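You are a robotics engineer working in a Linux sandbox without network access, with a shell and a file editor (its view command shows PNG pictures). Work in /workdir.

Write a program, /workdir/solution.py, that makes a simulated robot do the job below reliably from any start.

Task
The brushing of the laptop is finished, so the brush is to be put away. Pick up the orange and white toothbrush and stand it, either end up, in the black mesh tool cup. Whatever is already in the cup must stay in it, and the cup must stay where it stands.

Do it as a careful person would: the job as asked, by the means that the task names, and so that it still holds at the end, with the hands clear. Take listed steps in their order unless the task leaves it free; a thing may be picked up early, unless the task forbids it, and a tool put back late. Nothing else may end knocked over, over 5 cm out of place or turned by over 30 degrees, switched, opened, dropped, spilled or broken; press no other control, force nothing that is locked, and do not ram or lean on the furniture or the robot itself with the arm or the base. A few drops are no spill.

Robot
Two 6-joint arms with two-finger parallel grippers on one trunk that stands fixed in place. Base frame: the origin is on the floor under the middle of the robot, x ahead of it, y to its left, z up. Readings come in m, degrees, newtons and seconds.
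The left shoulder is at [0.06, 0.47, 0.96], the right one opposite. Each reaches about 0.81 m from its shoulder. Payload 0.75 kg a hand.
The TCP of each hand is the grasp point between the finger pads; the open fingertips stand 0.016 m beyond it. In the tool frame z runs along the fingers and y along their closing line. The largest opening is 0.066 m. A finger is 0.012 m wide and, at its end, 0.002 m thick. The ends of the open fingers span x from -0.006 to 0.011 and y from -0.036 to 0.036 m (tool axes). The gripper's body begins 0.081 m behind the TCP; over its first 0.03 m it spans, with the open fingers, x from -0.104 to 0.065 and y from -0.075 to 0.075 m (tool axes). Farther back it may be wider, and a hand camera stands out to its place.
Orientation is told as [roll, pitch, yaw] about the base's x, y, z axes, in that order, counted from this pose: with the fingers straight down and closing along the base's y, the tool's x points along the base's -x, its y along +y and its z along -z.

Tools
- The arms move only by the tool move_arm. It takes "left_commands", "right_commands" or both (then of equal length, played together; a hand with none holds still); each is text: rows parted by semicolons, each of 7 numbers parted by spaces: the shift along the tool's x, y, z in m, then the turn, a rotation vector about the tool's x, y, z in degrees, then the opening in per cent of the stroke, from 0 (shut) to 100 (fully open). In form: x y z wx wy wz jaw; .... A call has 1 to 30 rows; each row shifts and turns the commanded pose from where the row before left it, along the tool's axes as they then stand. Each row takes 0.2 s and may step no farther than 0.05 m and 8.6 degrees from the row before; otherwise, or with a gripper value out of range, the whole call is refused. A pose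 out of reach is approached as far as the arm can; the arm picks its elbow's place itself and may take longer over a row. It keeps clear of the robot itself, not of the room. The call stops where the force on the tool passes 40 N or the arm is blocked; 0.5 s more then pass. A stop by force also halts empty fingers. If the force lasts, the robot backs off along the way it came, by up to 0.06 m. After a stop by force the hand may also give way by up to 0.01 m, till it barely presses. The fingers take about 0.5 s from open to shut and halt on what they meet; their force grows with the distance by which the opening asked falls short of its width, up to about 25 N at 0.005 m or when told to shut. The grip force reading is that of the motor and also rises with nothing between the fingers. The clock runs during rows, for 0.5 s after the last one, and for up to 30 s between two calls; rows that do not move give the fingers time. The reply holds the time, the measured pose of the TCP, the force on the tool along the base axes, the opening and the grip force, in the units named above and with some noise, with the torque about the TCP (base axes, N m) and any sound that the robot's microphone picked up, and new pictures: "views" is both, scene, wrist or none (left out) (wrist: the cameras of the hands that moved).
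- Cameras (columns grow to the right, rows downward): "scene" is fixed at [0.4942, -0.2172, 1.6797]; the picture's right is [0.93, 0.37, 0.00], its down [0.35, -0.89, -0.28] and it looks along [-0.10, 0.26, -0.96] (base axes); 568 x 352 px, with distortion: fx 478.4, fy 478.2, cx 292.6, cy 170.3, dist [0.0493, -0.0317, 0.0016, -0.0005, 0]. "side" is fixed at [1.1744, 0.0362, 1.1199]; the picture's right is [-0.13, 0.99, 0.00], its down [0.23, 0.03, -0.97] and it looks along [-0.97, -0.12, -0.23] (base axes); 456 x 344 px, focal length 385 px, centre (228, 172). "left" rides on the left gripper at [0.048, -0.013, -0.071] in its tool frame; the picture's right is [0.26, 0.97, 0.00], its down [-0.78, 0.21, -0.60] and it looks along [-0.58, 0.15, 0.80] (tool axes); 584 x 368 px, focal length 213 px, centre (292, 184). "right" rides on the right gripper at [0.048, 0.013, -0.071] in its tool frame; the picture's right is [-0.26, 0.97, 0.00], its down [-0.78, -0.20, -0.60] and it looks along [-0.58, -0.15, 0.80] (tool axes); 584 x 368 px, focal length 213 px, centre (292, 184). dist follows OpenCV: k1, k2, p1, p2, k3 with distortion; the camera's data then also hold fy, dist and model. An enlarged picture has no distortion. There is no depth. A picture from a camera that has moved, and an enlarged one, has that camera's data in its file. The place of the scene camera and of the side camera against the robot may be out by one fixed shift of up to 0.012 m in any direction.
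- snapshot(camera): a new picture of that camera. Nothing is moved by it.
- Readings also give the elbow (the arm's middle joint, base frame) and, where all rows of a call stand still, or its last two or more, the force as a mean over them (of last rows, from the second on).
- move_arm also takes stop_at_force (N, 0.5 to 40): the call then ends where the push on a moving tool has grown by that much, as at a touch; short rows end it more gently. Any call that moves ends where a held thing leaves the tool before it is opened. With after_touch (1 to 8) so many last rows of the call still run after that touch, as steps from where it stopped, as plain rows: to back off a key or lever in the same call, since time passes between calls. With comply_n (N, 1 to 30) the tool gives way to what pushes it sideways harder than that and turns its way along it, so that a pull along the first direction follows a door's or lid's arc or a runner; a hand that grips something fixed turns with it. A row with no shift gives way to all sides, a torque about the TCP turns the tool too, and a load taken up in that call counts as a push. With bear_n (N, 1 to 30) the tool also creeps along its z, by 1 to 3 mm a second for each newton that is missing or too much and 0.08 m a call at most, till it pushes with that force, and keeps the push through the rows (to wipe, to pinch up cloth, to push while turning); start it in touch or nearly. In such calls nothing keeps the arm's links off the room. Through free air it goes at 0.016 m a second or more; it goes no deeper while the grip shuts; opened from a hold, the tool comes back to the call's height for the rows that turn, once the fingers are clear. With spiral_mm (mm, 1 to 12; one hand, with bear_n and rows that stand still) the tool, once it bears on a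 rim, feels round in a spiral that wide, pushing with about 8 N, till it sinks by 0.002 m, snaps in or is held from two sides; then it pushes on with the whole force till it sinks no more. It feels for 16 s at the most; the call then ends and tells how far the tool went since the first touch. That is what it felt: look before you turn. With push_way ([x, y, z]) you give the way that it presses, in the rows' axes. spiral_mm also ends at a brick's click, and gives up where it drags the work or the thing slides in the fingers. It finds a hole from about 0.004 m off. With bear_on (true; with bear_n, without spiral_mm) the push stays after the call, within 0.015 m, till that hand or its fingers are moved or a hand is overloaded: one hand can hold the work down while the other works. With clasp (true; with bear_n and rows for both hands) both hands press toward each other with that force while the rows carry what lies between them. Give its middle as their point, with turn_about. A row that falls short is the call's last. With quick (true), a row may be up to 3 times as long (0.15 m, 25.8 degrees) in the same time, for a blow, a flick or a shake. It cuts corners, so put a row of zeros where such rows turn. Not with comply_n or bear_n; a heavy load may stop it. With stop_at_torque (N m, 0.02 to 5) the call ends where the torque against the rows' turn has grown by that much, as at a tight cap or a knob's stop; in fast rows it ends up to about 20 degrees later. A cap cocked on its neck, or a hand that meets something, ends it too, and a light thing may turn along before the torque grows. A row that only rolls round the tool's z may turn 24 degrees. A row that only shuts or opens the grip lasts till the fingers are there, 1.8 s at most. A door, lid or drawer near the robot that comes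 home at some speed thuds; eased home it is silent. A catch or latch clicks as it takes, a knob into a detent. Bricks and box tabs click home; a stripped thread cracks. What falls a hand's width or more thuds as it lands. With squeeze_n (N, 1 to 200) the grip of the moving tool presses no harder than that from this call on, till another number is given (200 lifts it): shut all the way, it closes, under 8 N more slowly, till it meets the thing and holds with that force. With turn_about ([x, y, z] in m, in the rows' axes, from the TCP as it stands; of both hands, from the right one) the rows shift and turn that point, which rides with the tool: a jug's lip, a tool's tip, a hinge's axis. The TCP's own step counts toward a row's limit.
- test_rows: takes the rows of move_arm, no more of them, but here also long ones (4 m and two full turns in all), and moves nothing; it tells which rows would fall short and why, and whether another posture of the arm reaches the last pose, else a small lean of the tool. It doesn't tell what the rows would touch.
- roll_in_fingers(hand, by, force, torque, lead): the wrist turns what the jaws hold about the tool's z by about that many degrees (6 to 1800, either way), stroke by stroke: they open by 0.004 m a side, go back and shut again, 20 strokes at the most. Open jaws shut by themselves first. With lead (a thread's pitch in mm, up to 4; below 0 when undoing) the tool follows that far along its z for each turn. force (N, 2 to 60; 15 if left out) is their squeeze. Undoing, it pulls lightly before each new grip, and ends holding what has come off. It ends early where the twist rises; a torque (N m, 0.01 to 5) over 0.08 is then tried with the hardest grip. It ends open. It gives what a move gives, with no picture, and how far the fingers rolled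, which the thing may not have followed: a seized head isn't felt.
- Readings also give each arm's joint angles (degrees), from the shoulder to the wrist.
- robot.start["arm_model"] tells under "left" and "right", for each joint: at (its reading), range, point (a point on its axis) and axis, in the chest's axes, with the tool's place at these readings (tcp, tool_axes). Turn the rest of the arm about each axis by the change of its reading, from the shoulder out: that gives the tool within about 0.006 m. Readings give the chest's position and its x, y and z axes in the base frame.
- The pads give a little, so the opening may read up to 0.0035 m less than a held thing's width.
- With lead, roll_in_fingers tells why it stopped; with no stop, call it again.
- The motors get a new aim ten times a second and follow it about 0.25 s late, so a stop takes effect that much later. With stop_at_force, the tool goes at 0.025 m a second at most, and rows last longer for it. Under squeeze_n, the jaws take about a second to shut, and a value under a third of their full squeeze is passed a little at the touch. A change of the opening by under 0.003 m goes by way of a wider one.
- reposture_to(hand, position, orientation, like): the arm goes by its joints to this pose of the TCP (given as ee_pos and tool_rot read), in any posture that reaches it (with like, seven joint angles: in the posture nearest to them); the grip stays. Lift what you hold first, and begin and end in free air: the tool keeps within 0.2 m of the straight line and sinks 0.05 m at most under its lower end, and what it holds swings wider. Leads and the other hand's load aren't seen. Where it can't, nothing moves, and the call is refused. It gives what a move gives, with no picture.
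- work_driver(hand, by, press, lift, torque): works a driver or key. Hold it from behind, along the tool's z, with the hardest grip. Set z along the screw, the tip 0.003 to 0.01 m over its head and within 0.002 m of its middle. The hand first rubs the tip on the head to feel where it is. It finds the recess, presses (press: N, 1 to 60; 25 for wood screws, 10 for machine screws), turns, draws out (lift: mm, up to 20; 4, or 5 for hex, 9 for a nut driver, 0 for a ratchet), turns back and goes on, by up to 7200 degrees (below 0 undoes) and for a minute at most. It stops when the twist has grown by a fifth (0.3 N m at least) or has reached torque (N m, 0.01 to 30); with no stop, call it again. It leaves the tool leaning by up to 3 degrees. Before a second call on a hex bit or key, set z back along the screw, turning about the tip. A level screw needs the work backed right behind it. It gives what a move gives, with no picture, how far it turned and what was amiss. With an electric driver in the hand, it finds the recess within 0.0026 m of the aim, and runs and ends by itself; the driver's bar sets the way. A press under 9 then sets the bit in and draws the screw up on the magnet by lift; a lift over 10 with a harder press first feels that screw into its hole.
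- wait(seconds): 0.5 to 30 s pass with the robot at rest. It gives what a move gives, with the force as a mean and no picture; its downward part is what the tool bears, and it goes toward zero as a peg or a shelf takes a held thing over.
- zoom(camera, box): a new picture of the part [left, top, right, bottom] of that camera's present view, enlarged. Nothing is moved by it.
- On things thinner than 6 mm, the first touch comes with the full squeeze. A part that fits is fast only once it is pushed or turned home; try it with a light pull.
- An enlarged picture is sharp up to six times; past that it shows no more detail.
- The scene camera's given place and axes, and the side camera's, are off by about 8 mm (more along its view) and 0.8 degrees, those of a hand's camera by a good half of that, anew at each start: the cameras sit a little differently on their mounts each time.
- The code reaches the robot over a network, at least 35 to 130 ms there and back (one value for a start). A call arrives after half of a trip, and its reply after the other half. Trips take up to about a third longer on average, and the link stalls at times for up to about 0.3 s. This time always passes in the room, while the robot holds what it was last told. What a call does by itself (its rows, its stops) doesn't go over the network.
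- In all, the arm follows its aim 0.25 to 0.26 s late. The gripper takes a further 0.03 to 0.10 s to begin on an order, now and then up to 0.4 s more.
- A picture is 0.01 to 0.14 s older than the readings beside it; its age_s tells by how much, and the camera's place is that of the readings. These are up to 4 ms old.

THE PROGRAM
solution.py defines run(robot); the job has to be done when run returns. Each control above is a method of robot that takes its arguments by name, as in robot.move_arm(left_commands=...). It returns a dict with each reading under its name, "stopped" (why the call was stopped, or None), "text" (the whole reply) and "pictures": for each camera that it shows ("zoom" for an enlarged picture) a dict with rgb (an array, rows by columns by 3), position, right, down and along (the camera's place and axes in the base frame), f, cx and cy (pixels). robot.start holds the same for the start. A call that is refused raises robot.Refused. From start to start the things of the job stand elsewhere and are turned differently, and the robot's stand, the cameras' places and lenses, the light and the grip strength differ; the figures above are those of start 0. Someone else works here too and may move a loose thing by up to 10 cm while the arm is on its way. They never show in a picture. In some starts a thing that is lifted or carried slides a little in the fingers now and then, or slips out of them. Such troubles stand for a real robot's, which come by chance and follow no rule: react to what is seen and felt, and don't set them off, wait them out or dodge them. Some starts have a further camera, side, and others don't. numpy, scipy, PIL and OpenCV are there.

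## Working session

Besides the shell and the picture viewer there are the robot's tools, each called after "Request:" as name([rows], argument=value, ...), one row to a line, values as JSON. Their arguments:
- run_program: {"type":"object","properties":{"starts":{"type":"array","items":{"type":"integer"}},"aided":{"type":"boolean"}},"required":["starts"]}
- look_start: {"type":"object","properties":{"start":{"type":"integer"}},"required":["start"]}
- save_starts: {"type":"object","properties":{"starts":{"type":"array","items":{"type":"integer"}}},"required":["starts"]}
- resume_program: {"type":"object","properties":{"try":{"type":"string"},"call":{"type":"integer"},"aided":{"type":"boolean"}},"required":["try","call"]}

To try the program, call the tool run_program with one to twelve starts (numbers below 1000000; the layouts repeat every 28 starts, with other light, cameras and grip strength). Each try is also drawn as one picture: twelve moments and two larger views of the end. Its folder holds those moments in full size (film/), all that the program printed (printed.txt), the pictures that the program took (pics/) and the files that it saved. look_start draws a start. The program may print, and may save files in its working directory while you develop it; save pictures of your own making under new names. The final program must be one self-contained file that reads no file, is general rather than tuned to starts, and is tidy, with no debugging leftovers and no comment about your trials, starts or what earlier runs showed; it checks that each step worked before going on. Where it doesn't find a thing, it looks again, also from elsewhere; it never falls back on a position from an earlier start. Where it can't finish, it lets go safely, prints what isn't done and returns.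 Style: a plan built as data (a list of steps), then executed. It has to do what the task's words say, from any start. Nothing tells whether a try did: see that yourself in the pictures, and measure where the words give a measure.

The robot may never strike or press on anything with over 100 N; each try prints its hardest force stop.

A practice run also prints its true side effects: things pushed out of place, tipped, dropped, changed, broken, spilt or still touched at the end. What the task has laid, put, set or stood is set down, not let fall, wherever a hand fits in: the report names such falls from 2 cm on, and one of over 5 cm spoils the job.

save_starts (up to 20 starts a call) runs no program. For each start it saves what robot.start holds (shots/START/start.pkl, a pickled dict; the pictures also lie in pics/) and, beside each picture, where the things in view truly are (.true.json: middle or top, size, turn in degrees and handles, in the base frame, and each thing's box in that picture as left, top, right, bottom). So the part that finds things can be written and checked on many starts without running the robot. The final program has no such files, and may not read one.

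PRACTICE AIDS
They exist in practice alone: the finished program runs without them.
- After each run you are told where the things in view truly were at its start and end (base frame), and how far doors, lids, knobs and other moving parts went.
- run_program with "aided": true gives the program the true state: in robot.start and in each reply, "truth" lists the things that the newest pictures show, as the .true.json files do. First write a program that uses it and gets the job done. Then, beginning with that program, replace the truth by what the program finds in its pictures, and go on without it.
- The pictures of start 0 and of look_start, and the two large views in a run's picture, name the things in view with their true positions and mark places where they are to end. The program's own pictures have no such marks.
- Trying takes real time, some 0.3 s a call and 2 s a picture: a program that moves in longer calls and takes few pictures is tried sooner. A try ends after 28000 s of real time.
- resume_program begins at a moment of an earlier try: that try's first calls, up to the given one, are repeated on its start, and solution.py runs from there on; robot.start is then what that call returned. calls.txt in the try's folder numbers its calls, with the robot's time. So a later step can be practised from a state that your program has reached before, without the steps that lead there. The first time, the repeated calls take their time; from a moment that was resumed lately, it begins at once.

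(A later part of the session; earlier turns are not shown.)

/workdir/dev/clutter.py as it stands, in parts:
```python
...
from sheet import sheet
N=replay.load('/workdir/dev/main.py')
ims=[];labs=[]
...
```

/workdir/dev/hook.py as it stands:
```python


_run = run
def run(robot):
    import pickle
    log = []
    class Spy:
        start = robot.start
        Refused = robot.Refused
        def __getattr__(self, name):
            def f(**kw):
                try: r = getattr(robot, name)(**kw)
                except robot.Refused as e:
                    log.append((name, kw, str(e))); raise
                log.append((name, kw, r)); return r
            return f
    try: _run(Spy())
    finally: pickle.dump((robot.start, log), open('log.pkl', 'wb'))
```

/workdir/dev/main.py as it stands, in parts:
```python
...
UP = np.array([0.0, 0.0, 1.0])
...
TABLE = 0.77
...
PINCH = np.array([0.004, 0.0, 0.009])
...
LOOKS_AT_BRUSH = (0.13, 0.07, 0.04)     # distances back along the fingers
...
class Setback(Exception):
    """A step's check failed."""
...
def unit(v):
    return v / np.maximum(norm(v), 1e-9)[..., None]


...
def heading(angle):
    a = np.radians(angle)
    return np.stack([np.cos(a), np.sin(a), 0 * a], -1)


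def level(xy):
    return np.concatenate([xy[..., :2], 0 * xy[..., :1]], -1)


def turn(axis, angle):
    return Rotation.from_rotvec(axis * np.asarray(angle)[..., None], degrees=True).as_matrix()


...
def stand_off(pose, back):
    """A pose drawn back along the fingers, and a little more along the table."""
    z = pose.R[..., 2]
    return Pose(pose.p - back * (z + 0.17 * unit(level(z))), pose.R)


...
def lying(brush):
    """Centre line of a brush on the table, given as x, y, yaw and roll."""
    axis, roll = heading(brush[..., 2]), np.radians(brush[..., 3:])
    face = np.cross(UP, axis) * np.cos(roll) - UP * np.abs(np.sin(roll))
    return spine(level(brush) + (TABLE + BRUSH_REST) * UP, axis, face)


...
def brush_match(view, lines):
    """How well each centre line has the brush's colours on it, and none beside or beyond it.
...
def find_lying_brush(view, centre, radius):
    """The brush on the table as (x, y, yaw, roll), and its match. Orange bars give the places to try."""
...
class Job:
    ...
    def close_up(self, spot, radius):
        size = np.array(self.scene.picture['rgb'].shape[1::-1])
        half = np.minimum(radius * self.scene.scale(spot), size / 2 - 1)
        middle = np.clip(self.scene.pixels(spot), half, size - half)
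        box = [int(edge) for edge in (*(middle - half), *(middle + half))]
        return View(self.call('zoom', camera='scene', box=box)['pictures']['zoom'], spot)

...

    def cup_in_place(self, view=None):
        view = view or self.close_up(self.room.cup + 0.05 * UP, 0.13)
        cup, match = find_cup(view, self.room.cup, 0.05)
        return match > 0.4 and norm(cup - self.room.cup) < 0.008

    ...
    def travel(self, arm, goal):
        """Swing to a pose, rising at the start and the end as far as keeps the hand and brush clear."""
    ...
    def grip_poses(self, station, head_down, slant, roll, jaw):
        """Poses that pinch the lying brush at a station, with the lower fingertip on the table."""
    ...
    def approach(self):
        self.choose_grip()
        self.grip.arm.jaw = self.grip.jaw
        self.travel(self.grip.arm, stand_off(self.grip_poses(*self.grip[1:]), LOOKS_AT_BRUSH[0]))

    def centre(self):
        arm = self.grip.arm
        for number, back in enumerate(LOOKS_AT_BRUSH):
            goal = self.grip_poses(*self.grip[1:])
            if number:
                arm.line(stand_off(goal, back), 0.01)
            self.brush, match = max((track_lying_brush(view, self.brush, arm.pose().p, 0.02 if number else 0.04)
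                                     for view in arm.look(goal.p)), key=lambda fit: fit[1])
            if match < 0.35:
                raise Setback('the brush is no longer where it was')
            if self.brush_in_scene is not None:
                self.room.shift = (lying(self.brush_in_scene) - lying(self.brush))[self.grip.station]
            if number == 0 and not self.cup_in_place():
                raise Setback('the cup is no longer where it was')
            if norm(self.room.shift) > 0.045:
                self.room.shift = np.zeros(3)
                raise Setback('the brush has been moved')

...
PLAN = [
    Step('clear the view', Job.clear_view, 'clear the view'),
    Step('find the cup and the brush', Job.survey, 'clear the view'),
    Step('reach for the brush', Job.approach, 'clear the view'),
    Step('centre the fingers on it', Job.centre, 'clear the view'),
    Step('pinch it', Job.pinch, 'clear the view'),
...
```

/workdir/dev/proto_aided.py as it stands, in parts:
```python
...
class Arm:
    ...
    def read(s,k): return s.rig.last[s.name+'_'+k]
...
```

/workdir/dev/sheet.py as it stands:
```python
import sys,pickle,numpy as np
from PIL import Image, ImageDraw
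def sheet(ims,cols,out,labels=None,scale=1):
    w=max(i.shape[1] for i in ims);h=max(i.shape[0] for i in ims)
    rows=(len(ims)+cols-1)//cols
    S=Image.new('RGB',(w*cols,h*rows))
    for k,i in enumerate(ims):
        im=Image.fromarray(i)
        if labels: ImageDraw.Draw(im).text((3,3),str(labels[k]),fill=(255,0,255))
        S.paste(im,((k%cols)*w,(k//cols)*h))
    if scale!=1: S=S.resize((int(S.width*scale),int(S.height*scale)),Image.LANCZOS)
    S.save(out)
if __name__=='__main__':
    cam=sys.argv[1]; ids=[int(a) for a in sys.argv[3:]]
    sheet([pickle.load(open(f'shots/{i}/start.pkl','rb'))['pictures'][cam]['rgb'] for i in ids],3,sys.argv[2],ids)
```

Request:
run_program(starts=[22,27,6,23], aided=true)

```text
start 22: the program ran to its end; ended at 85 s after 61 calls; force stops 0; side effects: none; picture: runs/016_start22/film.png
truly, at the start (base frame, m): orange toothbrush middle [0.598, -0.023, 0.777], turned 172.0 degrees; mesh tool cup middle [0.58, -0.13, 0.82], turned -90.0 degrees; teal precision screwdriver middle [0.574, -0.146, 0.84], turned -98.0 degrees; grey precision screwdriver middle [0.59, -0.123, 0.83], turned -143.0 degrees; wad of old tape middle [0.569, -0.211, 0.775]; right click key middle [0.541, 0.227, 0.787], slid to -0.0 (shut 0.0, open 0.001); wad of old tape middle [0.55, -0.48, 0.775]
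truly, at the end (base frame, m): orange toothbrush middle [0.56, -0.119, 0.855], turned 142.0 degrees; mesh tool cup middle [0.58, -0.13, 0.82], turned -90.0 degrees; row of bristles middle [0.524, -0.088, 0.932], turned to 0.0 degrees (shut -55.0, open 55.0); row of bristles middle [0.525, -0.089, 0.93], turned to 0.0 degrees (shut -55.0, open 55.0); row of bristles middle [0.526, -0.09, 0.927], turned to 0.0 degrees (shut -55.0, open 55.0); row of bristles middle [0.528, -0.091, 0.925], turned to 0.0 degrees (shut -55.0, open 55.0); row of bristles middle [0.529, -0.092, 0.922], turned to 0.0 degrees (shut -55.0, open 55.0); row of bristles middle [0.53, -0.093, 0.92], turned to 0.0 degrees (shut -55.0, open 55.0); row of bristles middle [0.531, -0.094, 0.917], turned to 0.0 degrees (shut -55.0, open 55.0); row of bristles middle [0.533, -0.095, 0.915], turned to 0.0 degrees (shut -55.0, open 55.0); teal precision screwdriver middle [0.575, -0.146, 0.839], turned -98.0 degrees; right click key middle [0.541, 0.227, 0.787], slid to -0.0 (shut 0.0, open 0.001); touchpad middle [0.568, 0.246, 0.787], slid to -0.0 (shut 0.0, open 0.001); wad of old tape middle [0.55, -0.48, 0.775]; wad of old tape middle [0.569, -0.211, 0.775]; grey precision screwdriver middle [0.592, -0.123, 0.831], turned -141.0 degrees
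truly, parts that move: right click key slides from 0 (shut) to 1 (open) mm: -0 at the start, -0 to -0 on the way, -0 at the end; touchpad slides from 0 (shut) to 1 (open) mm: -0 at the start, -0 to -0 on the way, -0 at the end; home key slides from 0 (shut) to 1 (open) mm: -0 at the start, -0 to -0 on the way, -0 at the end; fn key slides from 0 (shut) to 1 (open) mm: -0 at the start, -0 to -0 on the way, -0 at the end; left alt key slides from 0 (shut) to 1 (open) mm: -0 at the start, -0 to -0 on the way, -0 at the end; left ctrl key slides from 0 (shut) to 1 (open) mm: -0 at the start, -0 to -0 on the way, -0 at the end; row of bristles turns from -55 (shut) to 55 (open) degrees: -0 at the start, -0 to -0 on the way, -0 at the end; row of bristles turns from -55 (shut) to 55 (open) degrees: -0 at the start, -0 to -0 on the way, -0 at the end
FAULT slide at row 20 call 27
The toothbrush stands in the cup.

start 27: the program ran to its end; ended at 85 s after 62 calls; force stops 0; side effects: none; picture: runs/016_start27/film.png
truly, at the start (base frame, m): orange toothbrush middle [0.589, 0.04, 0.779], turned 177.0 degrees; mesh tool cup middle [0.58, -0.13, 0.82], turned -90.0 degrees; teal precision screwdriver middle [0.574, -0.146, 0.84], turned -98.0 degrees; grey precision screwdriver middle [0.59, -0.123, 0.83], turned -143.0 degrees; right click key middle [0.54, 0.227, 0.787], slid to -0.0 (shut 0.0, open 0.001); touchpad middle [0.568, 0.246, 0.787], slid to -0.0 (shut 0.0, open 0.001); wad of old tape middle [0.569, -0.211, 0.775]; down arrow key middle [0.598, 0.126, 0.787], slid to -0.0 (shut 0.0, open 0.001); left arrow key middle [0.598, 0.146, 0.787], slid to -0.0 (shut 0.0, open 0.001); right arrow key middle [0.597, 0.106, 0.787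], slid to -0.0 (shut 0.0, open 0.001); right ctrl key middle [0.608, 0.165, 0.787], slid to -0.0 (shut 0.0, open 0.001); up arrow key middle [0.61, 0.125, 0.787], slid to -0.0 (shut 0.0, open 0.001); page up key middle [0.61, 0.146, 0.787], slid to -0.0 (shut 0.0, open 0.001); page down key middle [0.609, 0.105, 0.787], slid to -0.0 (shut 0.0, open 0.001); menu key middle [0.609, 0.183, 0.787], slid to -0.0 (shut 0.0, open 0.001); right alt key middle [0.609, 0.199, 0.787], slid to -0.0 (shut 0.0, open 0.001)
truly, at the end (base frame, m): orange toothbrush middle [0.548, -0.12, 0.863], turned 161.0 degrees; mesh tool cup middle [0.58, -0.13, 0.82], turned -90.0 degrees; row of bristles middle [0.523, -0.113, 0.951], turned to 0.0 degrees (shut -55.0, open 55.0); row of bristles middle [0.524, -0.113, 0.948], turned to 0.0 degrees (shut -55.0, open 55.0); row of bristles middle [0.525, -0.113, 0.945], turned to 0.0 degrees (shut -55.0, open 55.0); row of bristles middle [0.526, -0.114, 0.942], turned to 0.0 degrees (shut -55.0, open 55.0); row of bristles middle [0.526, -0.114, 0.939], turned to 0.0 degrees (shut -55.0, open 55.0); row of bristles middle [0.527, -0.114, 0.936], turned to 0.0 degrees (shut -55.0, open 55.0); row of bristles middle [0.528, -0.114, 0.933], turned to 0.0 degrees (shut -55.0, open 55.0); row of bristles middle [0.529, -0.115, 0.931], turned to 0.0 degrees (shut -55.0, open 55.0); teal precision screwdriver middle [0.574, -0.146, 0.84], turned -98.0 degrees; right click key middle [0.54, 0.227, 0.787], slid to -0.0 (shut 0.0, open 0.001); touchpad middle [0.568, 0.246, 0.787], slid to -0.0 (shut 0.0, open 0.001); wad of old tape middle [0.55, -0.48, 0.775]; wad of old tape middle [0.569, -0.211, 0.775]; fn key middle [0.612, 0.329, 0.787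], slid to -0.0 (shut 0.0, open 0.001)
truly, parts that move: right click key slides from 0 (shut) to 1 (open) mm: -0 at the start, -0 to -0 on the way, -0 at the end; touchpad slides from 0 (shut) to 1 (open) mm: -0 at the start, -0 to -0 on the way, -0 at the end; down arrow key slides from 0 (shut) to 1 (open) mm: -0 at the start, -0 to -0 on the way, -0 at the end; left arrow key slides from 0 (shut) to 1 (open) mm: -0 at the start, -0 to -0 on the way, -0 at the end; right arrow key slides from 0 (shut) to 1 (open) mm: -0 at the start, -0 to -0 on the way, -0 at the end; right ctrl key slides from 0 (shut) to 1 (open) mm: -0 at the start, -0 to -0 on the way, -0 at the end; up arrow key slides from 0 (shut) to 1 (open) mm: -0 at the start, -0 to -0 on the way, -0 at the end; page up key slides from 0 (shut) to 1 (open) mm: -0 at the start, -0 to -0 on the way, -0 at the end
FAULT slide at row 33 call 30
The toothbrush stands in the cup.

start 6: the program ran to its end; ended at 82 s after 65 calls; force stops 0; side effects: none; picture: runs/016_start6/film.png
truly, at the start (base frame, m): orange toothbrush middle [0.592, -0.011, 0.777], turned 31.0 degrees; mesh tool cup middle [0.58, -0.13, 0.82], turned -90.0 degrees; teal precision screwdriver middle [0.574, -0.146, 0.84], turned -98.0 degrees; grey precision screwdriver middle [0.59, -0.123, 0.83], turned -143.0 degrees; wad of old tape middle [0.569, -0.211, 0.775]; right click key middle [0.54, 0.227, 0.787], slid to -0.0 (shut 0.0, open 0.001); right arrow key middle [0.597, 0.106, 0.787], slid to -0.0 (shut 0.0, open 0.001); down arrow key middle [0.598, 0.126, 0.787], slid to -0.0 (shut 0.0, open 0.001); left arrow key middle [0.598, 0.146, 0.787], slid to -0.0 (shut 0.0, open 0.001); page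 down key middle [0.609, 0.105, 0.787], slid to -0.0 (shut 0.0, open 0.001); up arrow key middle [0.61, 0.125, 0.787], slid to -0.0 (shut 0.0, open 0.001); page up key middle [0.61, 0.146, 0.787], slid to -0.0 (shut 0.0, open 0.001); touchpad middle [0.568, 0.246, 0.787], slid to -0.0 (shut 0.0, open 0.001); right ctrl key middle [0.608, 0.165, 0.787], slid to -0.0 (shut 0.0, open 0.001); right shift key middle [0.625, 0.119, 0.787], slid to -0.0 (shut 0.0, open 0.001); menu key middle [0.609, 0.183, 0.787], slid to -0.0 (shut 0.0, open 0.001)
truly, at the end (base frame, m): orange toothbrush middle [0.559, -0.124, 0.854], turned -9.0 degrees; mesh tool cup middle [0.58, -0.13, 0.82], turned -90.0 degrees; teal precision screwdriver middle [0.575, -0.146, 0.839], turned -96.0 degrees; right click key middle [0.54, 0.227, 0.787], slid to -0.0 (shut 0.0, open 0.001); touchpad middle [0.568, 0.246, 0.787], slid to -0.0 (shut 0.0, open 0.001); wad of old tape middle [0.55, -0.48, 0.775]; wad of old tape middle [0.569, -0.211, 0.775]; fn key middle [0.612, 0.329, 0.787], slid to -0.0 (shut 0.0, open 0.001); home key middle [0.612, 0.314, 0.787], slid to -0.0 (shut 0.0, open 0.001); left ctrl key middle [0.612, 0.348, 0.787], slid to -0.0 (shut 0.0, open 0.001); left alt key middle [0.611, 0.297, 0.787], slid to -0.0 (shut 0.0, open 0.001); grey precision screwdriver middle [0.593, -0.122, 0.831], turned -132.0 degrees
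truly, parts that move: right click key slides from 0 (shut) to 1 (open) mm: -0 at the start, -0 to -0 on the way, -0 at the end; right arrow key slides from 0 (shut) to 1 (open) mm: -0 at the start, -0 to -0 on the way, -0 at the end; down arrow key slides from 0 (shut) to 1 (open) mm: -0 at the start, -0 to -0 on the way, -0 at the end; left arrow key slides from 0 (shut) to 1 (open) mm: -0 at the start, -0 to -0 on the way, -0 at the end; page down key slides from 0 (shut) to 1 (open) mm: -0 at the start, -0 to -0 on the way, -0 at the end; up arrow key slides from 0 (shut) to 1 (open) mm: -0 at the start, -0 to -0 on the way, -0 at the end; page up key slides from 0 (shut) to 1 (open) mm: -0 at the start, -0 to -0 on the way, -0 at the end; touchpad slides from 0 (shut) to 1 (open) mm: -0 at the start, -0 to -0 on the way, -0 at the end
FAULT slide at row 23 call 34
The toothbrush stands in the cup.

start 23: the program ran to its end; ended at 82 s after 60 calls; force stops 0; side effects: none; picture: runs/016_start23/film.png
truly, at the start (base frame, m): orange toothbrush middle [0.593, -0.026, 0.777], turned 0.0 degrees; mesh tool cup middle [0.58, -0.13, 0.82], turned -90.0 degrees; teal precision screwdriver middle [0.574, -0.146, 0.84], turned -98.0 degrees; grey precision screwdriver middle [0.59, -0.123, 0.83], turned -143.0 degrees; wad of old tape middle [0.569, -0.211, 0.775]; wad of old tape middle [0.55, -0.48, 0.775]; right click key middle [0.54, 0.227, 0.787], slid to -0.0 (shut 0.0, open 0.001); right arrow key middle [0.597, 0.106, 0.787], slid to -0.0 (shut 0.0, open 0.001); down arrow key middle [0.598, 0.126, 0.787], slid to -0.0 (shut 0.0, open 0.001); left arrow key middle [0.598, 0.146, 0.787], slid to -0.0 (shut 0.0, open 0.001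); page down key middle [0.609, 0.105, 0.787], slid to -0.0 (shut 0.0, open 0.001); up arrow key middle [0.61, 0.125, 0.787], slid to -0.0 (shut 0.0, open 0.001); touchpad middle [0.568, 0.246, 0.787], slid to -0.0 (shut 0.0, open 0.001); page up key middle [0.61, 0.146, 0.787], slid to -0.0 (shut 0.0, open 0.001); right ctrl key middle [0.608, 0.165, 0.787], slid to -0.0 (shut 0.0, open 0.001)
truly, at the end (base frame, m): orange toothbrush middle [0.547, -0.127, 0.865], turned -10.0 degrees; mesh tool cup middle [0.58, -0.13, 0.82], turned -90.0 degrees; teal precision screwdriver middle [0.574, -0.146, 0.84], turned -98.0 degrees; right click key middle [0.54, 0.227, 0.787], slid to -0.0 (shut 0.0, open 0.001); touchpad middle [0.568, 0.246, 0.787], slid to -0.0 (shut 0.0, open 0.001); wad of old tape middle [0.55, -0.48, 0.775]; wad of old tape middle [0.569, -0.211, 0.775]; grey precision screwdriver middle [0.591, -0.123, 0.83], turned -142.0 degrees; fn key middle [0.612, 0.329, 0.787], slid to -0.0 (shut 0.0, open 0.001); left ctrl key middle [0.612, 0.348, 0.787], slid to -0.0 (shut 0.0, open 0.001); home key middle [0.612, 0.314, 0.787], slid to -0.0 (shut 0.0, open 0.001); left alt key middle [0.611, 0.297, 0.787], slid to -0.0 (shut 0.0, open 0.001)
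truly, parts that move: right click key slides from 0 (shut) to 1 (open) mm: -0 at the start, -0 to -0 on the way, -0 at the end; right arrow key slides from 0 (shut) to 1 (open) mm: -0 at the start, -0 to -0 on the way, -0 at the end; down arrow key slides from 0 (shut) to 1 (open) mm: -0 at the start, -0 to -0 on the way, -0 at the end; left arrow key slides from 0 (shut) to 1 (open) mm: -0 at the start, -0 to -0 on the way, -0 at the end; page down key slides from 0 (shut) to 1 (open) mm: -0 at the start, -0 to -0 on the way, -0 at the end; up arrow key slides from 0 (shut) to 1 (open) mm: -0 at the start, -0 to -0 on the way, -0 at the end; touchpad slides from 0 (shut) to 1 (open) mm: -0 at the start, -0 to -0 on the way, -0 at the end; page up key slides from 0 (shut) to 1 (open) mm: -0 at the start, -0 to -0 on the way, -0 at the end
FAULT slide at row 19 call 26
The toothbrush stands in the cup.
```

```bash
cd /workdir; python3 dev/summ.py runs/016_*; cat > dev/belief.py <<'E'


def _spoil():
    st = {}
    def wrap(step):
        def act(job):
            step.action(job)
            rng = np.random.default_rng(int(abs(job.robot.start['left_ee_pos'][0]) * 1e4) + @SEED@)
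            kinds = '@KINDS@'.split(',')
            if step.name.startswith('find the cup') and 'brush' in kinds and 'b' not in st:
                st['b'] = 1; d = np.r_[rng.uniform(-0.06, 0.03), rng.uniform(-0.02, 0.035), rng.uniform(-15, 15), 0]
                job.brush = job.brush + d; job.brush_in_scene = job.brush_in_scene + d; print('FAULT brush', d.round(3))
            if step.name == 'pinch it' and 'tip' in kinds and 't' not in st:
                st['t'] = 1; a, l = rng.choice([-1, 1]) * rng.uniform(10, 20), rng.choice([-1, 1]) * rng.uniform(0.008, 0.018)
                v = job.tip - PINCH; job.tip = PINCH + turn(np.array([0, 1.0, 0]), a) @ (v + l * unit(v)); print('FAULT tip', round(a), round(l, 3))
            if step.name == '@CUPAT@' and 'cup' in kinds and 'c' not in st:
                st['c'] = 1; d = heading(rng.uniform(-150, 30)) * rng.uniform(0.03, 0.08)
                job.room.cup = job.room.cup + d; job.room.sticks = [(a + d, b + d) for a, b in job.room.sticks]; print('FAULT cup', d.round(3))
        return step._replace(action=act)
    PLAN[:] = [wrap(s) for s in PLAN]
_spoil()
E
cat > dev/mkb.sh <<'E'
#!/bin/bash
# mkb.sh KINDS CUPAT SEED
cd /workdir; (cat dev/main.py; sed "s/@KINDS@/$1/;s/@CUPAT@/$2/;s/@SEED@/$3/" dev/belief.py; cat dev/hook.py) > solution.py
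E
chmod +x dev/mkb.sh; dev/mkb.sh brush,tip,cup "pinch it" 0
```

```text
016_start22  calls 58 cup events [] release(foot,drop) (1, 10) in hand (56, 55, 57) stops 0 0
016_start23  calls 57 cup events [] release(foot,drop) (2, 3) in hand (53, 50, 54) stops 0 0
016_start27  calls 59 cup events [] release(foot,drop) (0, 2) in hand (64, 59, 68) stops 0 0
016_start6   calls 62 cup events [] release(foot,drop) (2, 13) in hand (80, 68, 80) stops 0 0
```

Request:
run_program(starts=[22,27,6,23,50], aided=true)

```text
start 22: the program ran to its end; ended at 94 s after 71 calls; force stops 0; side effects: none; picture: runs/017_start22/film.png
truly, at the start (base frame, m): orange toothbrush middle [0.598, -0.023, 0.777], turned 172.0 degrees; mesh tool cup middle [0.58, -0.13, 0.82], turned -90.0 degrees; teal precision screwdriver middle [0.574, -0.146, 0.84], turned -98.0 degrees; grey precision screwdriver middle [0.59, -0.123, 0.83], turned -143.0 degrees; wad of old tape middle [0.569, -0.211, 0.775]; right click key middle [0.541, 0.227, 0.787], slid to -0.0 (shut 0.0, open 0.001); wad of old tape middle [0.55, -0.48, 0.775]
truly, at the end (base frame, m): orange toothbrush middle [0.561, -0.122, 0.852], turned -177.0 degrees; mesh tool cup middle [0.58, -0.131, 0.82], turned -90.0 degrees; row of bristles middle [0.512, -0.124, 0.928], turned to 0.0 degrees (shut -55.0, open 55.0); row of bristles middle [0.514, -0.124, 0.926], turned to 0.0 degrees (shut -55.0, open 55.0); row of bristles middle [0.515, -0.123, 0.923], turned to 0.0 degrees (shut -55.0, open 55.0); row of bristles middle [0.517, -0.123, 0.921], turned to 0.0 degrees (shut -55.0, open 55.0); row of bristles middle [0.519, -0.123, 0.918], turned to 0.0 degrees (shut -55.0, open 55.0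); row of bristles middle [0.52, -0.123, 0.916], turned to 0.0 degrees (shut -55.0, open 55.0); row of bristles middle [0.522, -0.123, 0.913], turned to 0.0 degrees (shut -55.0, open 55.0); row of bristles middle [0.524, -0.123, 0.911], turned to 0.0 degrees (shut -55.0, open 55.0); row of bristles middle [0.525, -0.123, 0.909], turned to 0.0 degrees (shut -55.0, open 55.0); teal precision screwdriver middle [0.576, -0.145, 0.838], turned -100.0 degrees; right click key middle [0.541, 0.227, 0.787], slid to -0.0 (shut 0.0, open 0.001); touchpad middle [0.568, 0.246, 0.787], slid to -0.0 (shut 0.0, open 0.001); wad of old tape middle [0.55, -0.48, 0.775]; wad of old tape middle [0.569, -0.211, 0.775]
truly, parts that move: right click key slides from 0 (shut) to 1 (open) mm: -0 at the start, -0 to -0 on the way, -0 at the end; touchpad slides from 0 (shut) to 1 (open) mm: -0 at the start, -0 to -0 on the way, -0 at the end; home key slides from 0 (shut) to 1 (open) mm: -0 at the start, -0 to -0 on the way, -0 at the end; fn key slides from 0 (shut) to 1 (open) mm: -0 at the start, -0 to -0 on the way, -0 at the end; left alt key slides from 0 (shut) to 1 (open) mm: -0 at the start, -0 to -0 on the way, -0 at the end; left ctrl key slides from 0 (shut) to 1 (open) mm: -0 at the start, -0 to -0 on the way, -0 at the end; row of bristles turns from -55 (shut) to 55 (open) degrees: -0 at the start, -0 to -0 on the way, -0 at the end; row of bristles turns from -55 (shut) to 55 (open) degrees: -0 at the start, -0 to -0 on the way, -0 at the end
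FAULT brush [ 5.0000e-03  0.0000e+00 -1.3709e+01  0.0000e+00]
FAULT tip -14 0.008
FAULT cup [ 0.017 -0.059 -0.   ]
The toothbrush stands in the cup.

start 27: the program ran to its end; ended at 92 s after 67 calls; force stops 0; side effects: none; picture: runs/017_start27/film.png
truly, at the start (base frame, m): orange toothbrush middle [0.589, 0.04, 0.779], turned 177.0 degrees; mesh tool cup middle [0.58, -0.13, 0.82], turned -90.0 degrees; teal precision screwdriver middle [0.574, -0.146, 0.84], turned -98.0 degrees; grey precision screwdriver middle [0.59, -0.123, 0.83], turned -143.0 degrees; right click key middle [0.54, 0.227, 0.787], slid to -0.0 (shut 0.0, open 0.001); touchpad middle [0.568, 0.246, 0.787], slid to -0.0 (shut 0.0, open 0.001); wad of old tape middle [0.569, -0.211, 0.775]; down arrow key middle [0.598, 0.126, 0.787], slid to -0.0 (shut 0.0, open 0.001); left arrow key middle [0.598, 0.146, 0.787], slid to -0.0 (shut 0.0, open 0.001); right arrow key middle [0.597, 0.106, 0.787], slid to -0.0 (shut 0.0, open 0.001); right ctrl key middle [0.608, 0.165, 0.787], slid to -0.0 (shut 0.0, open 0.001); up arrow key middle [0.61, 0.125, 0.787], slid to -0.0 (shut 0.0, open 0.001); page up key middle [0.61, 0.146, 0.787], slid to -0.0 (shut 0.0, open 0.001); page down key middle [0.609, 0.105, 0.787], slid to -0.0 (shut 0.0, open 0.001); menu key middle [0.609, 0.183, 0.787], slid to -0.0 (shut 0.0, open 0.001); right alt key middle [0.609, 0.199, 0.787], slid to -0.0 (shut 0.0, open 0.001)
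truly, at the end (base frame, m): orange toothbrush middle [0.558, -0.122, 0.855], turned 165.0 degrees; mesh tool cup middle [0.58, -0.13, 0.82], turned -90.0 degrees; row of bristles middle [0.516, -0.11, 0.934], turned to 0.0 degrees (shut -55.0, open 55.0); row of bristles middle [0.517, -0.11, 0.932], turned to 0.0 degrees (shut -55.0, open 55.0); row of bristles middle [0.519, -0.11, 0.929], turned to 0.0 degrees (shut -55.0, open 55.0); row of bristles middle [0.52, -0.111, 0.927], turned to 0.0 degrees (shut -55.0, open 55.0); row of bristles middle [0.521, -0.111, 0.924], turned to 0.0 degrees (shut -55.0, open 55.0); row of bristles middle [0.523, -0.112, 0.921], turned to 0.0 degrees (shut -55.0, open 55.0); row of bristles middle [0.524, -0.112, 0.919], turned to 0.0 degrees (shut -55.0, open 55.0); row of bristles middle [0.526, -0.112, 0.916], turned to 0.0 degrees (shut -55.0, open 55.0); row of bristles middle [0.527, -0.113, 0.914], turned to 0.0 degrees (shut -55.0, open 55.0); teal precision screwdriver middle [0.575, -0.139, 0.837], turned -78.0 degrees; right click key middle [0.54, 0.227, 0.787], slid to -0.0 (shut 0.0, open 0.001); touchpad middle [0.568, 0.246, 0.787], slid to -0.0 (shut 0.0, open 0.001); wad of old tape middle [0.55, -0.48, 0.775]; wad of old tape middle [0.569, -0.211, 0.775]
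truly, parts that move: right click key slides from 0 (shut) to 1 (open) mm: -0 at the start, -0 to -0 on the way, -0 at the end; touchpad slides from 0 (shut) to 1 (open) mm: -0 at the start, -0 to -0 on the way, -0 at the end; down arrow key slides from 0 (shut) to 1 (open) mm: -0 at the start, -0 to -0 on the way, -0 at the end; left arrow key slides from 0 (shut) to 1 (open) mm: -0 at the start, -0 to -0 on the way, -0 at the end; right arrow key slides from 0 (shut) to 1 (open) mm: -0 at the start, -0 to -0 on the way, -0 at the end; right ctrl key slides from 0 (shut) to 1 (open) mm: -0 at the start, -0 to -0 on the way, -0 at the end; up arrow key slides from 0 (shut) to 1 (open) mm: -0 at the start, -0 to -0 on the way, -0 at the end; page up key slides from 0 (shut) to 1 (open) mm: -0 at the start, -0 to -0 on the way, -0 at the end
FAULT brush [-0.037  0.017  6.606  0.   ]
FAULT tip 17 -0.015
FAULT cup [ 0.041 -0.036 -0.   ]
The toothbrush stands in the cup.

start 6: the program ran to its end; ended at 94 s after 75 calls; force stops 0; side effects: none; picture: runs/017_start6/film.png
truly, at the start (base frame, m): orange toothbrush middle [0.592, -0.011, 0.777], turned 31.0 degrees; mesh tool cup middle [0.58, -0.13, 0.82], turned -90.0 degrees; teal precision screwdriver middle [0.574, -0.146, 0.84], turned -98.0 degrees; grey precision screwdriver middle [0.59, -0.123, 0.83], turned -143.0 degrees; wad of old tape middle [0.569, -0.211, 0.775]; right click key middle [0.54, 0.227, 0.787], slid to -0.0 (shut 0.0, open 0.001); right arrow key middle [0.597, 0.106, 0.787], slid to -0.0 (shut 0.0, open 0.001); down arrow key middle [0.598, 0.126, 0.787], slid to -0.0 (shut 0.0, open 0.001); left arrow key middle [0.598, 0.146, 0.787], slid to -0.0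 (shut 0.0, open 0.001); page down key middle [0.609, 0.105, 0.787], slid to -0.0 (shut 0.0, open 0.001); up arrow key middle [0.61, 0.125, 0.787], slid to -0.0 (shut 0.0, open 0.001); page up key middle [0.61, 0.146, 0.787], slid to -0.0 (shut 0.0, open 0.001); touchpad middle [0.568, 0.246, 0.787], slid to -0.0 (shut 0.0, open 0.001); right ctrl key middle [0.608, 0.165, 0.787], slid to -0.0 (shut 0.0, open 0.001); right shift key middle [0.625, 0.119, 0.787], slid to -0.0 (shut 0.0, open 0.001); menu key middle [0.609, 0.183, 0.787], slid to -0.0 (shut 0.0, open 0.001)
truly, at the end (base frame, m): orange toothbrush middle [0.559, -0.124, 0.855], turned -10.0 degrees; mesh tool cup middle [0.58, -0.13, 0.82], turned -90.0 degrees; teal precision screwdriver middle [0.575, -0.145, 0.839], turned -95.0 degrees; right click key middle [0.54, 0.227, 0.787], slid to -0.0 (shut 0.0, open 0.001); touchpad middle [0.568, 0.246, 0.787], slid to -0.0 (shut 0.0, open 0.001); wad of old tape middle [0.55, -0.48, 0.775]; wad of old tape middle [0.569, -0.211, 0.775]; fn key middle [0.612, 0.329, 0.787], slid to -0.0 (shut 0.0, open 0.001); home key middle [0.612, 0.314, 0.787], slid to -0.0 (shut 0.0, open 0.001); left ctrl key middle [0.612, 0.348, 0.787], slid to -0.0 (shut 0.0, open 0.001); left alt key middle [0.611, 0.297, 0.787], slid to -0.0 (shut 0.0, open 0.001); grey precision screwdriver middle [0.592, -0.122, 0.831], turned -140.0 degrees
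truly, parts that move: right click key slides from 0 (shut) to 1 (open) mm: -0 at the start, -0 to -0 on the way, -0 at the end; right arrow key slides from 0 (shut) to 1 (open) mm: -0 at the start, -0 to -0 on the way, -0 at the end; down arrow key slides from 0 (shut) to 1 (open) mm: -0 at the start, -0 to -0 on the way, -0 at the end; left arrow key slides from 0 (shut) to 1 (open) mm: -0 at the start, -0 to -0 on the way, -0 at the end; page down key slides from 0 (shut) to 1 (open) mm: -0 at the start, -0 to -0 on the way, -0 at the end; up arrow key slides from 0 (shut) to 1 (open) mm: -0 at the start, -0 to -0 on the way, -0 at the end; page up key slides from 0 (shut) to 1 (open) mm: -0 at the start, -0 to -0 on the way, -0 at the end; touchpad slides from 0 (shut) to 1 (open) mm: -0 at the start, -0 to -0 on the way, -0 at the end
FAULT brush [ 0.008 -0.02  -0.326  0.   ]
FAULT tip -10 0.013
FAULT cup [ 0.011 -0.076 -0.   ]
The toothbrush stands in the cup.

start 23: the program ran to its end; ended at 85 s after 59 calls; force stops 0; side effects: none; picture: runs/017_start23/film.png
truly, at the start (base frame, m): orange toothbrush middle [0.593, -0.026, 0.777], turned 0.0 degrees; mesh tool cup middle [0.58, -0.13, 0.82], turned -90.0 degrees; teal precision screwdriver middle [0.574, -0.146, 0.84], turned -98.0 degrees; grey precision screwdriver middle [0.59, -0.123, 0.83], turned -143.0 degrees; wad of old tape middle [0.569, -0.211, 0.775]; wad of old tape middle [0.55, -0.48, 0.775]; right click key middle [0.54, 0.227, 0.787], slid to -0.0 (shut 0.0, open 0.001); right arrow key middle [0.597, 0.106, 0.787], slid to -0.0 (shut 0.0, open 0.001); down arrow key middle [0.598, 0.126, 0.787], slid to -0.0 (shut 0.0, open 0.001); left arrow key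 middle [0.598, 0.146, 0.787], slid to -0.0 (shut 0.0, open 0.001); page down key middle [0.609, 0.105, 0.787], slid to -0.0 (shut 0.0, open 0.001); up arrow key middle [0.61, 0.125, 0.787], slid to -0.0 (shut 0.0, open 0.001); touchpad middle [0.568, 0.246, 0.787], slid to -0.0 (shut 0.0, open 0.001); page up key middle [0.61, 0.146, 0.787], slid to -0.0 (shut 0.0, open 0.001); right ctrl key middle [0.608, 0.165, 0.787], slid to -0.0 (shut 0.0, open 0.001)
truly, at the end (base frame, m): orange toothbrush middle [0.555, -0.118, 0.858], turned -21.0 degrees; mesh tool cup middle [0.58, -0.13, 0.82], turned -90.0 degrees; teal precision screwdriver middle [0.574, -0.146, 0.839], turned -97.0 degrees; right click key middle [0.54, 0.227, 0.787], slid to -0.0 (shut 0.0, open 0.001); touchpad middle [0.568, 0.246, 0.787], slid to -0.0 (shut 0.0, open 0.001); wad of old tape middle [0.55, -0.48, 0.775]; wad of old tape middle [0.569, -0.211, 0.775]; fn key middle [0.612, 0.329, 0.787], slid to -0.0 (shut 0.0, open 0.001); left ctrl key middle [0.612, 0.348, 0.787], slid to -0.0 (shut 0.0, open 0.001); home key middle [0.612, 0.314, 0.787], slid to -0.0 (shut 0.0, open 0.001); left alt key middle [0.611, 0.297, 0.787], slid to -0.0 (shut 0.0, open 0.001); grey precision screwdriver middle [0.591, -0.123, 0.83], turned -140.0 degrees
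truly, parts that move: right click key slides from 0 (shut) to 1 (open) mm: -0 at the start, -0 to -0 on the way, -0 at the end; right arrow key slides from 0 (shut) to 1 (open) mm: -0 at the start, -0 to -0 on the way, -0 at the end; down arrow key slides from 0 (shut) to 1 (open) mm: -0 at the start, -0 to -0 on the way, -0 at the end; left arrow key slides from 0 (shut) to 1 (open) mm: -0 at the start, -0 to -0 on the way, -0 at the end; page down key slides from 0 (shut) to 1 (open) mm: -0 at the start, -0 to -0 on the way, -0 at the end; up arrow key slides from 0 (shut) to 1 (open) mm: -0 at the start, -0 to -0 on the way, -0 at the end; touchpad slides from 0 (shut) to 1 (open) mm: -0 at the start, -0 to -0 on the way, -0 at the end; page up key slides from 0 (shut) to 1 (open) mm: -0 at the start, -0 to -0 on the way, -0 at the end
FAULT brush [ 0.007 -0.017 -3.342  0.   ]
FAULT tip -11 0.012
FAULT cup [-0.057 -0.055 -0.   ]
The toothbrush stands in the cup.

start 50: the program ran to its end; ended at 116 s after 98 calls; force stops 0; side effects: none; picture: runs/017_start50/film.png
truly, at the start (base frame, m): orange toothbrush middle [0.598, -0.023, 0.777], turned 172.0 degrees; mesh tool cup middle [0.58, -0.13, 0.82], turned -90.0 degrees; teal precision screwdriver middle [0.574, -0.146, 0.84], turned -98.0 degrees; grey precision screwdriver middle [0.59, -0.123, 0.83], turned -143.0 degrees; right click key middle [0.54, 0.227, 0.787], slid to -0.0 (shut 0.0, open 0.001); wad of old tape middle [0.569, -0.211, 0.775]; right arrow key middle [0.597, 0.106, 0.787], slid to -0.0 (shut 0.0, open 0.001); down arrow key middle [0.598, 0.126, 0.787], slid to -0.0 (shut 0.0, open 0.001); left arrow key middle [0.598, 0.146, 0.787], slid to -0.0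 (shut 0.0, open 0.001); page down key middle [0.609, 0.105, 0.787], slid to -0.0 (shut 0.0, open 0.001); up arrow key middle [0.61, 0.125, 0.787], slid to -0.0 (shut 0.0, open 0.001); page up key middle [0.61, 0.146, 0.787], slid to -0.0 (shut 0.0, open 0.001); touchpad middle [0.568, 0.246, 0.787], slid to -0.0 (shut 0.0, open 0.001); right ctrl key middle [0.608, 0.165, 0.787], slid to -0.0 (shut 0.0, open 0.001); right shift key middle [0.625, 0.119, 0.787], slid to -0.0 (shut 0.0, open 0.001); menu key middle [0.609, 0.183, 0.787], slid to -0.0 (shut 0.0, open 0.001)
truly, at the end (base frame, m): orange toothbrush middle [0.556, -0.127, 0.855], turned 172.0 degrees; mesh tool cup middle [0.58, -0.13, 0.82], turned -90.0 degrees; row of bristles middle [0.511, -0.119, 0.934], turned to 0.0 degrees (shut -55.0, open 55.0); row of bristles middle [0.513, -0.119, 0.931], turned to 0.0 degrees (shut -55.0, open 55.0); row of bristles middle [0.514, -0.119, 0.929], turned to 0.0 degrees (shut -55.0, open 55.0); row of bristles middle [0.516, -0.119, 0.926], turned to 0.0 degrees (shut -55.0, open 55.0); row of bristles middle [0.517, -0.12, 0.924], turned to 0.0 degrees (shut -55.0, open 55.0); row of bristles middle [0.519, -0.12, 0.921], turned to 0.0 degrees (shut -55.0, open 55.0); row of bristles middle [0.521, -0.12, 0.919], turned to 0.0 degrees (shut -55.0, open 55.0); row of bristles middle [0.522, -0.12, 0.916], turned to 0.0 degrees (shut -55.0, open 55.0); teal precision screwdriver middle [0.575, -0.145, 0.839], turned -96.0 degrees; right click key middle [0.54, 0.227, 0.787], slid to -0.0 (shut 0.0, open 0.001); touchpad middle [0.568, 0.246, 0.787], slid to -0.0 (shut 0.0, open 0.001); wad of old tape middle [0.55, -0.48, 0.775]; wad of old tape middle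 [0.569, -0.211, 0.775]; fn key middle [0.612, 0.329, 0.787], slid to -0.0 (shut 0.0, open 0.001)
truly, parts that move: right click key slides from 0 (shut) to 1 (open) mm: -0 at the start, -0 to -0 on the way, -0 at the end; right arrow key slides from 0 (shut) to 1 (open) mm: -0 at the start, -0 to -0 on the way, -0 at the end; down arrow key slides from 0 (shut) to 1 (open) mm: -0 at the start, -0 to -0 on the way, -0 at the end; left arrow key slides from 0 (shut) to 1 (open) mm: -0 at the start, -0 to -0 on the way, -0 at the end; page down key slides from 0 (shut) to 1 (open) mm: -0 at the start, -0 to -0 on the way, -0 at the end; up arrow key slides from 0 (shut) to 1 (open) mm: -0 at the start, -0 to -0 on the way, -0 at the end; page up key slides from 0 (shut) to 1 (open) mm: -0 at the start, -0 to -0 on the way, -0 at the end; touchpad slides from 0 (shut) to 1 (open) mm: -0 at the start, -0 to -0 on the way, -0 at the end
FAULT brush [ 0.021 -0.015 14.731  0.   ]
FAULT tip 11 0.018
FAULT cup [-0.01  -0.062 -0.   ]
The toothbrush stands in the cup.
```

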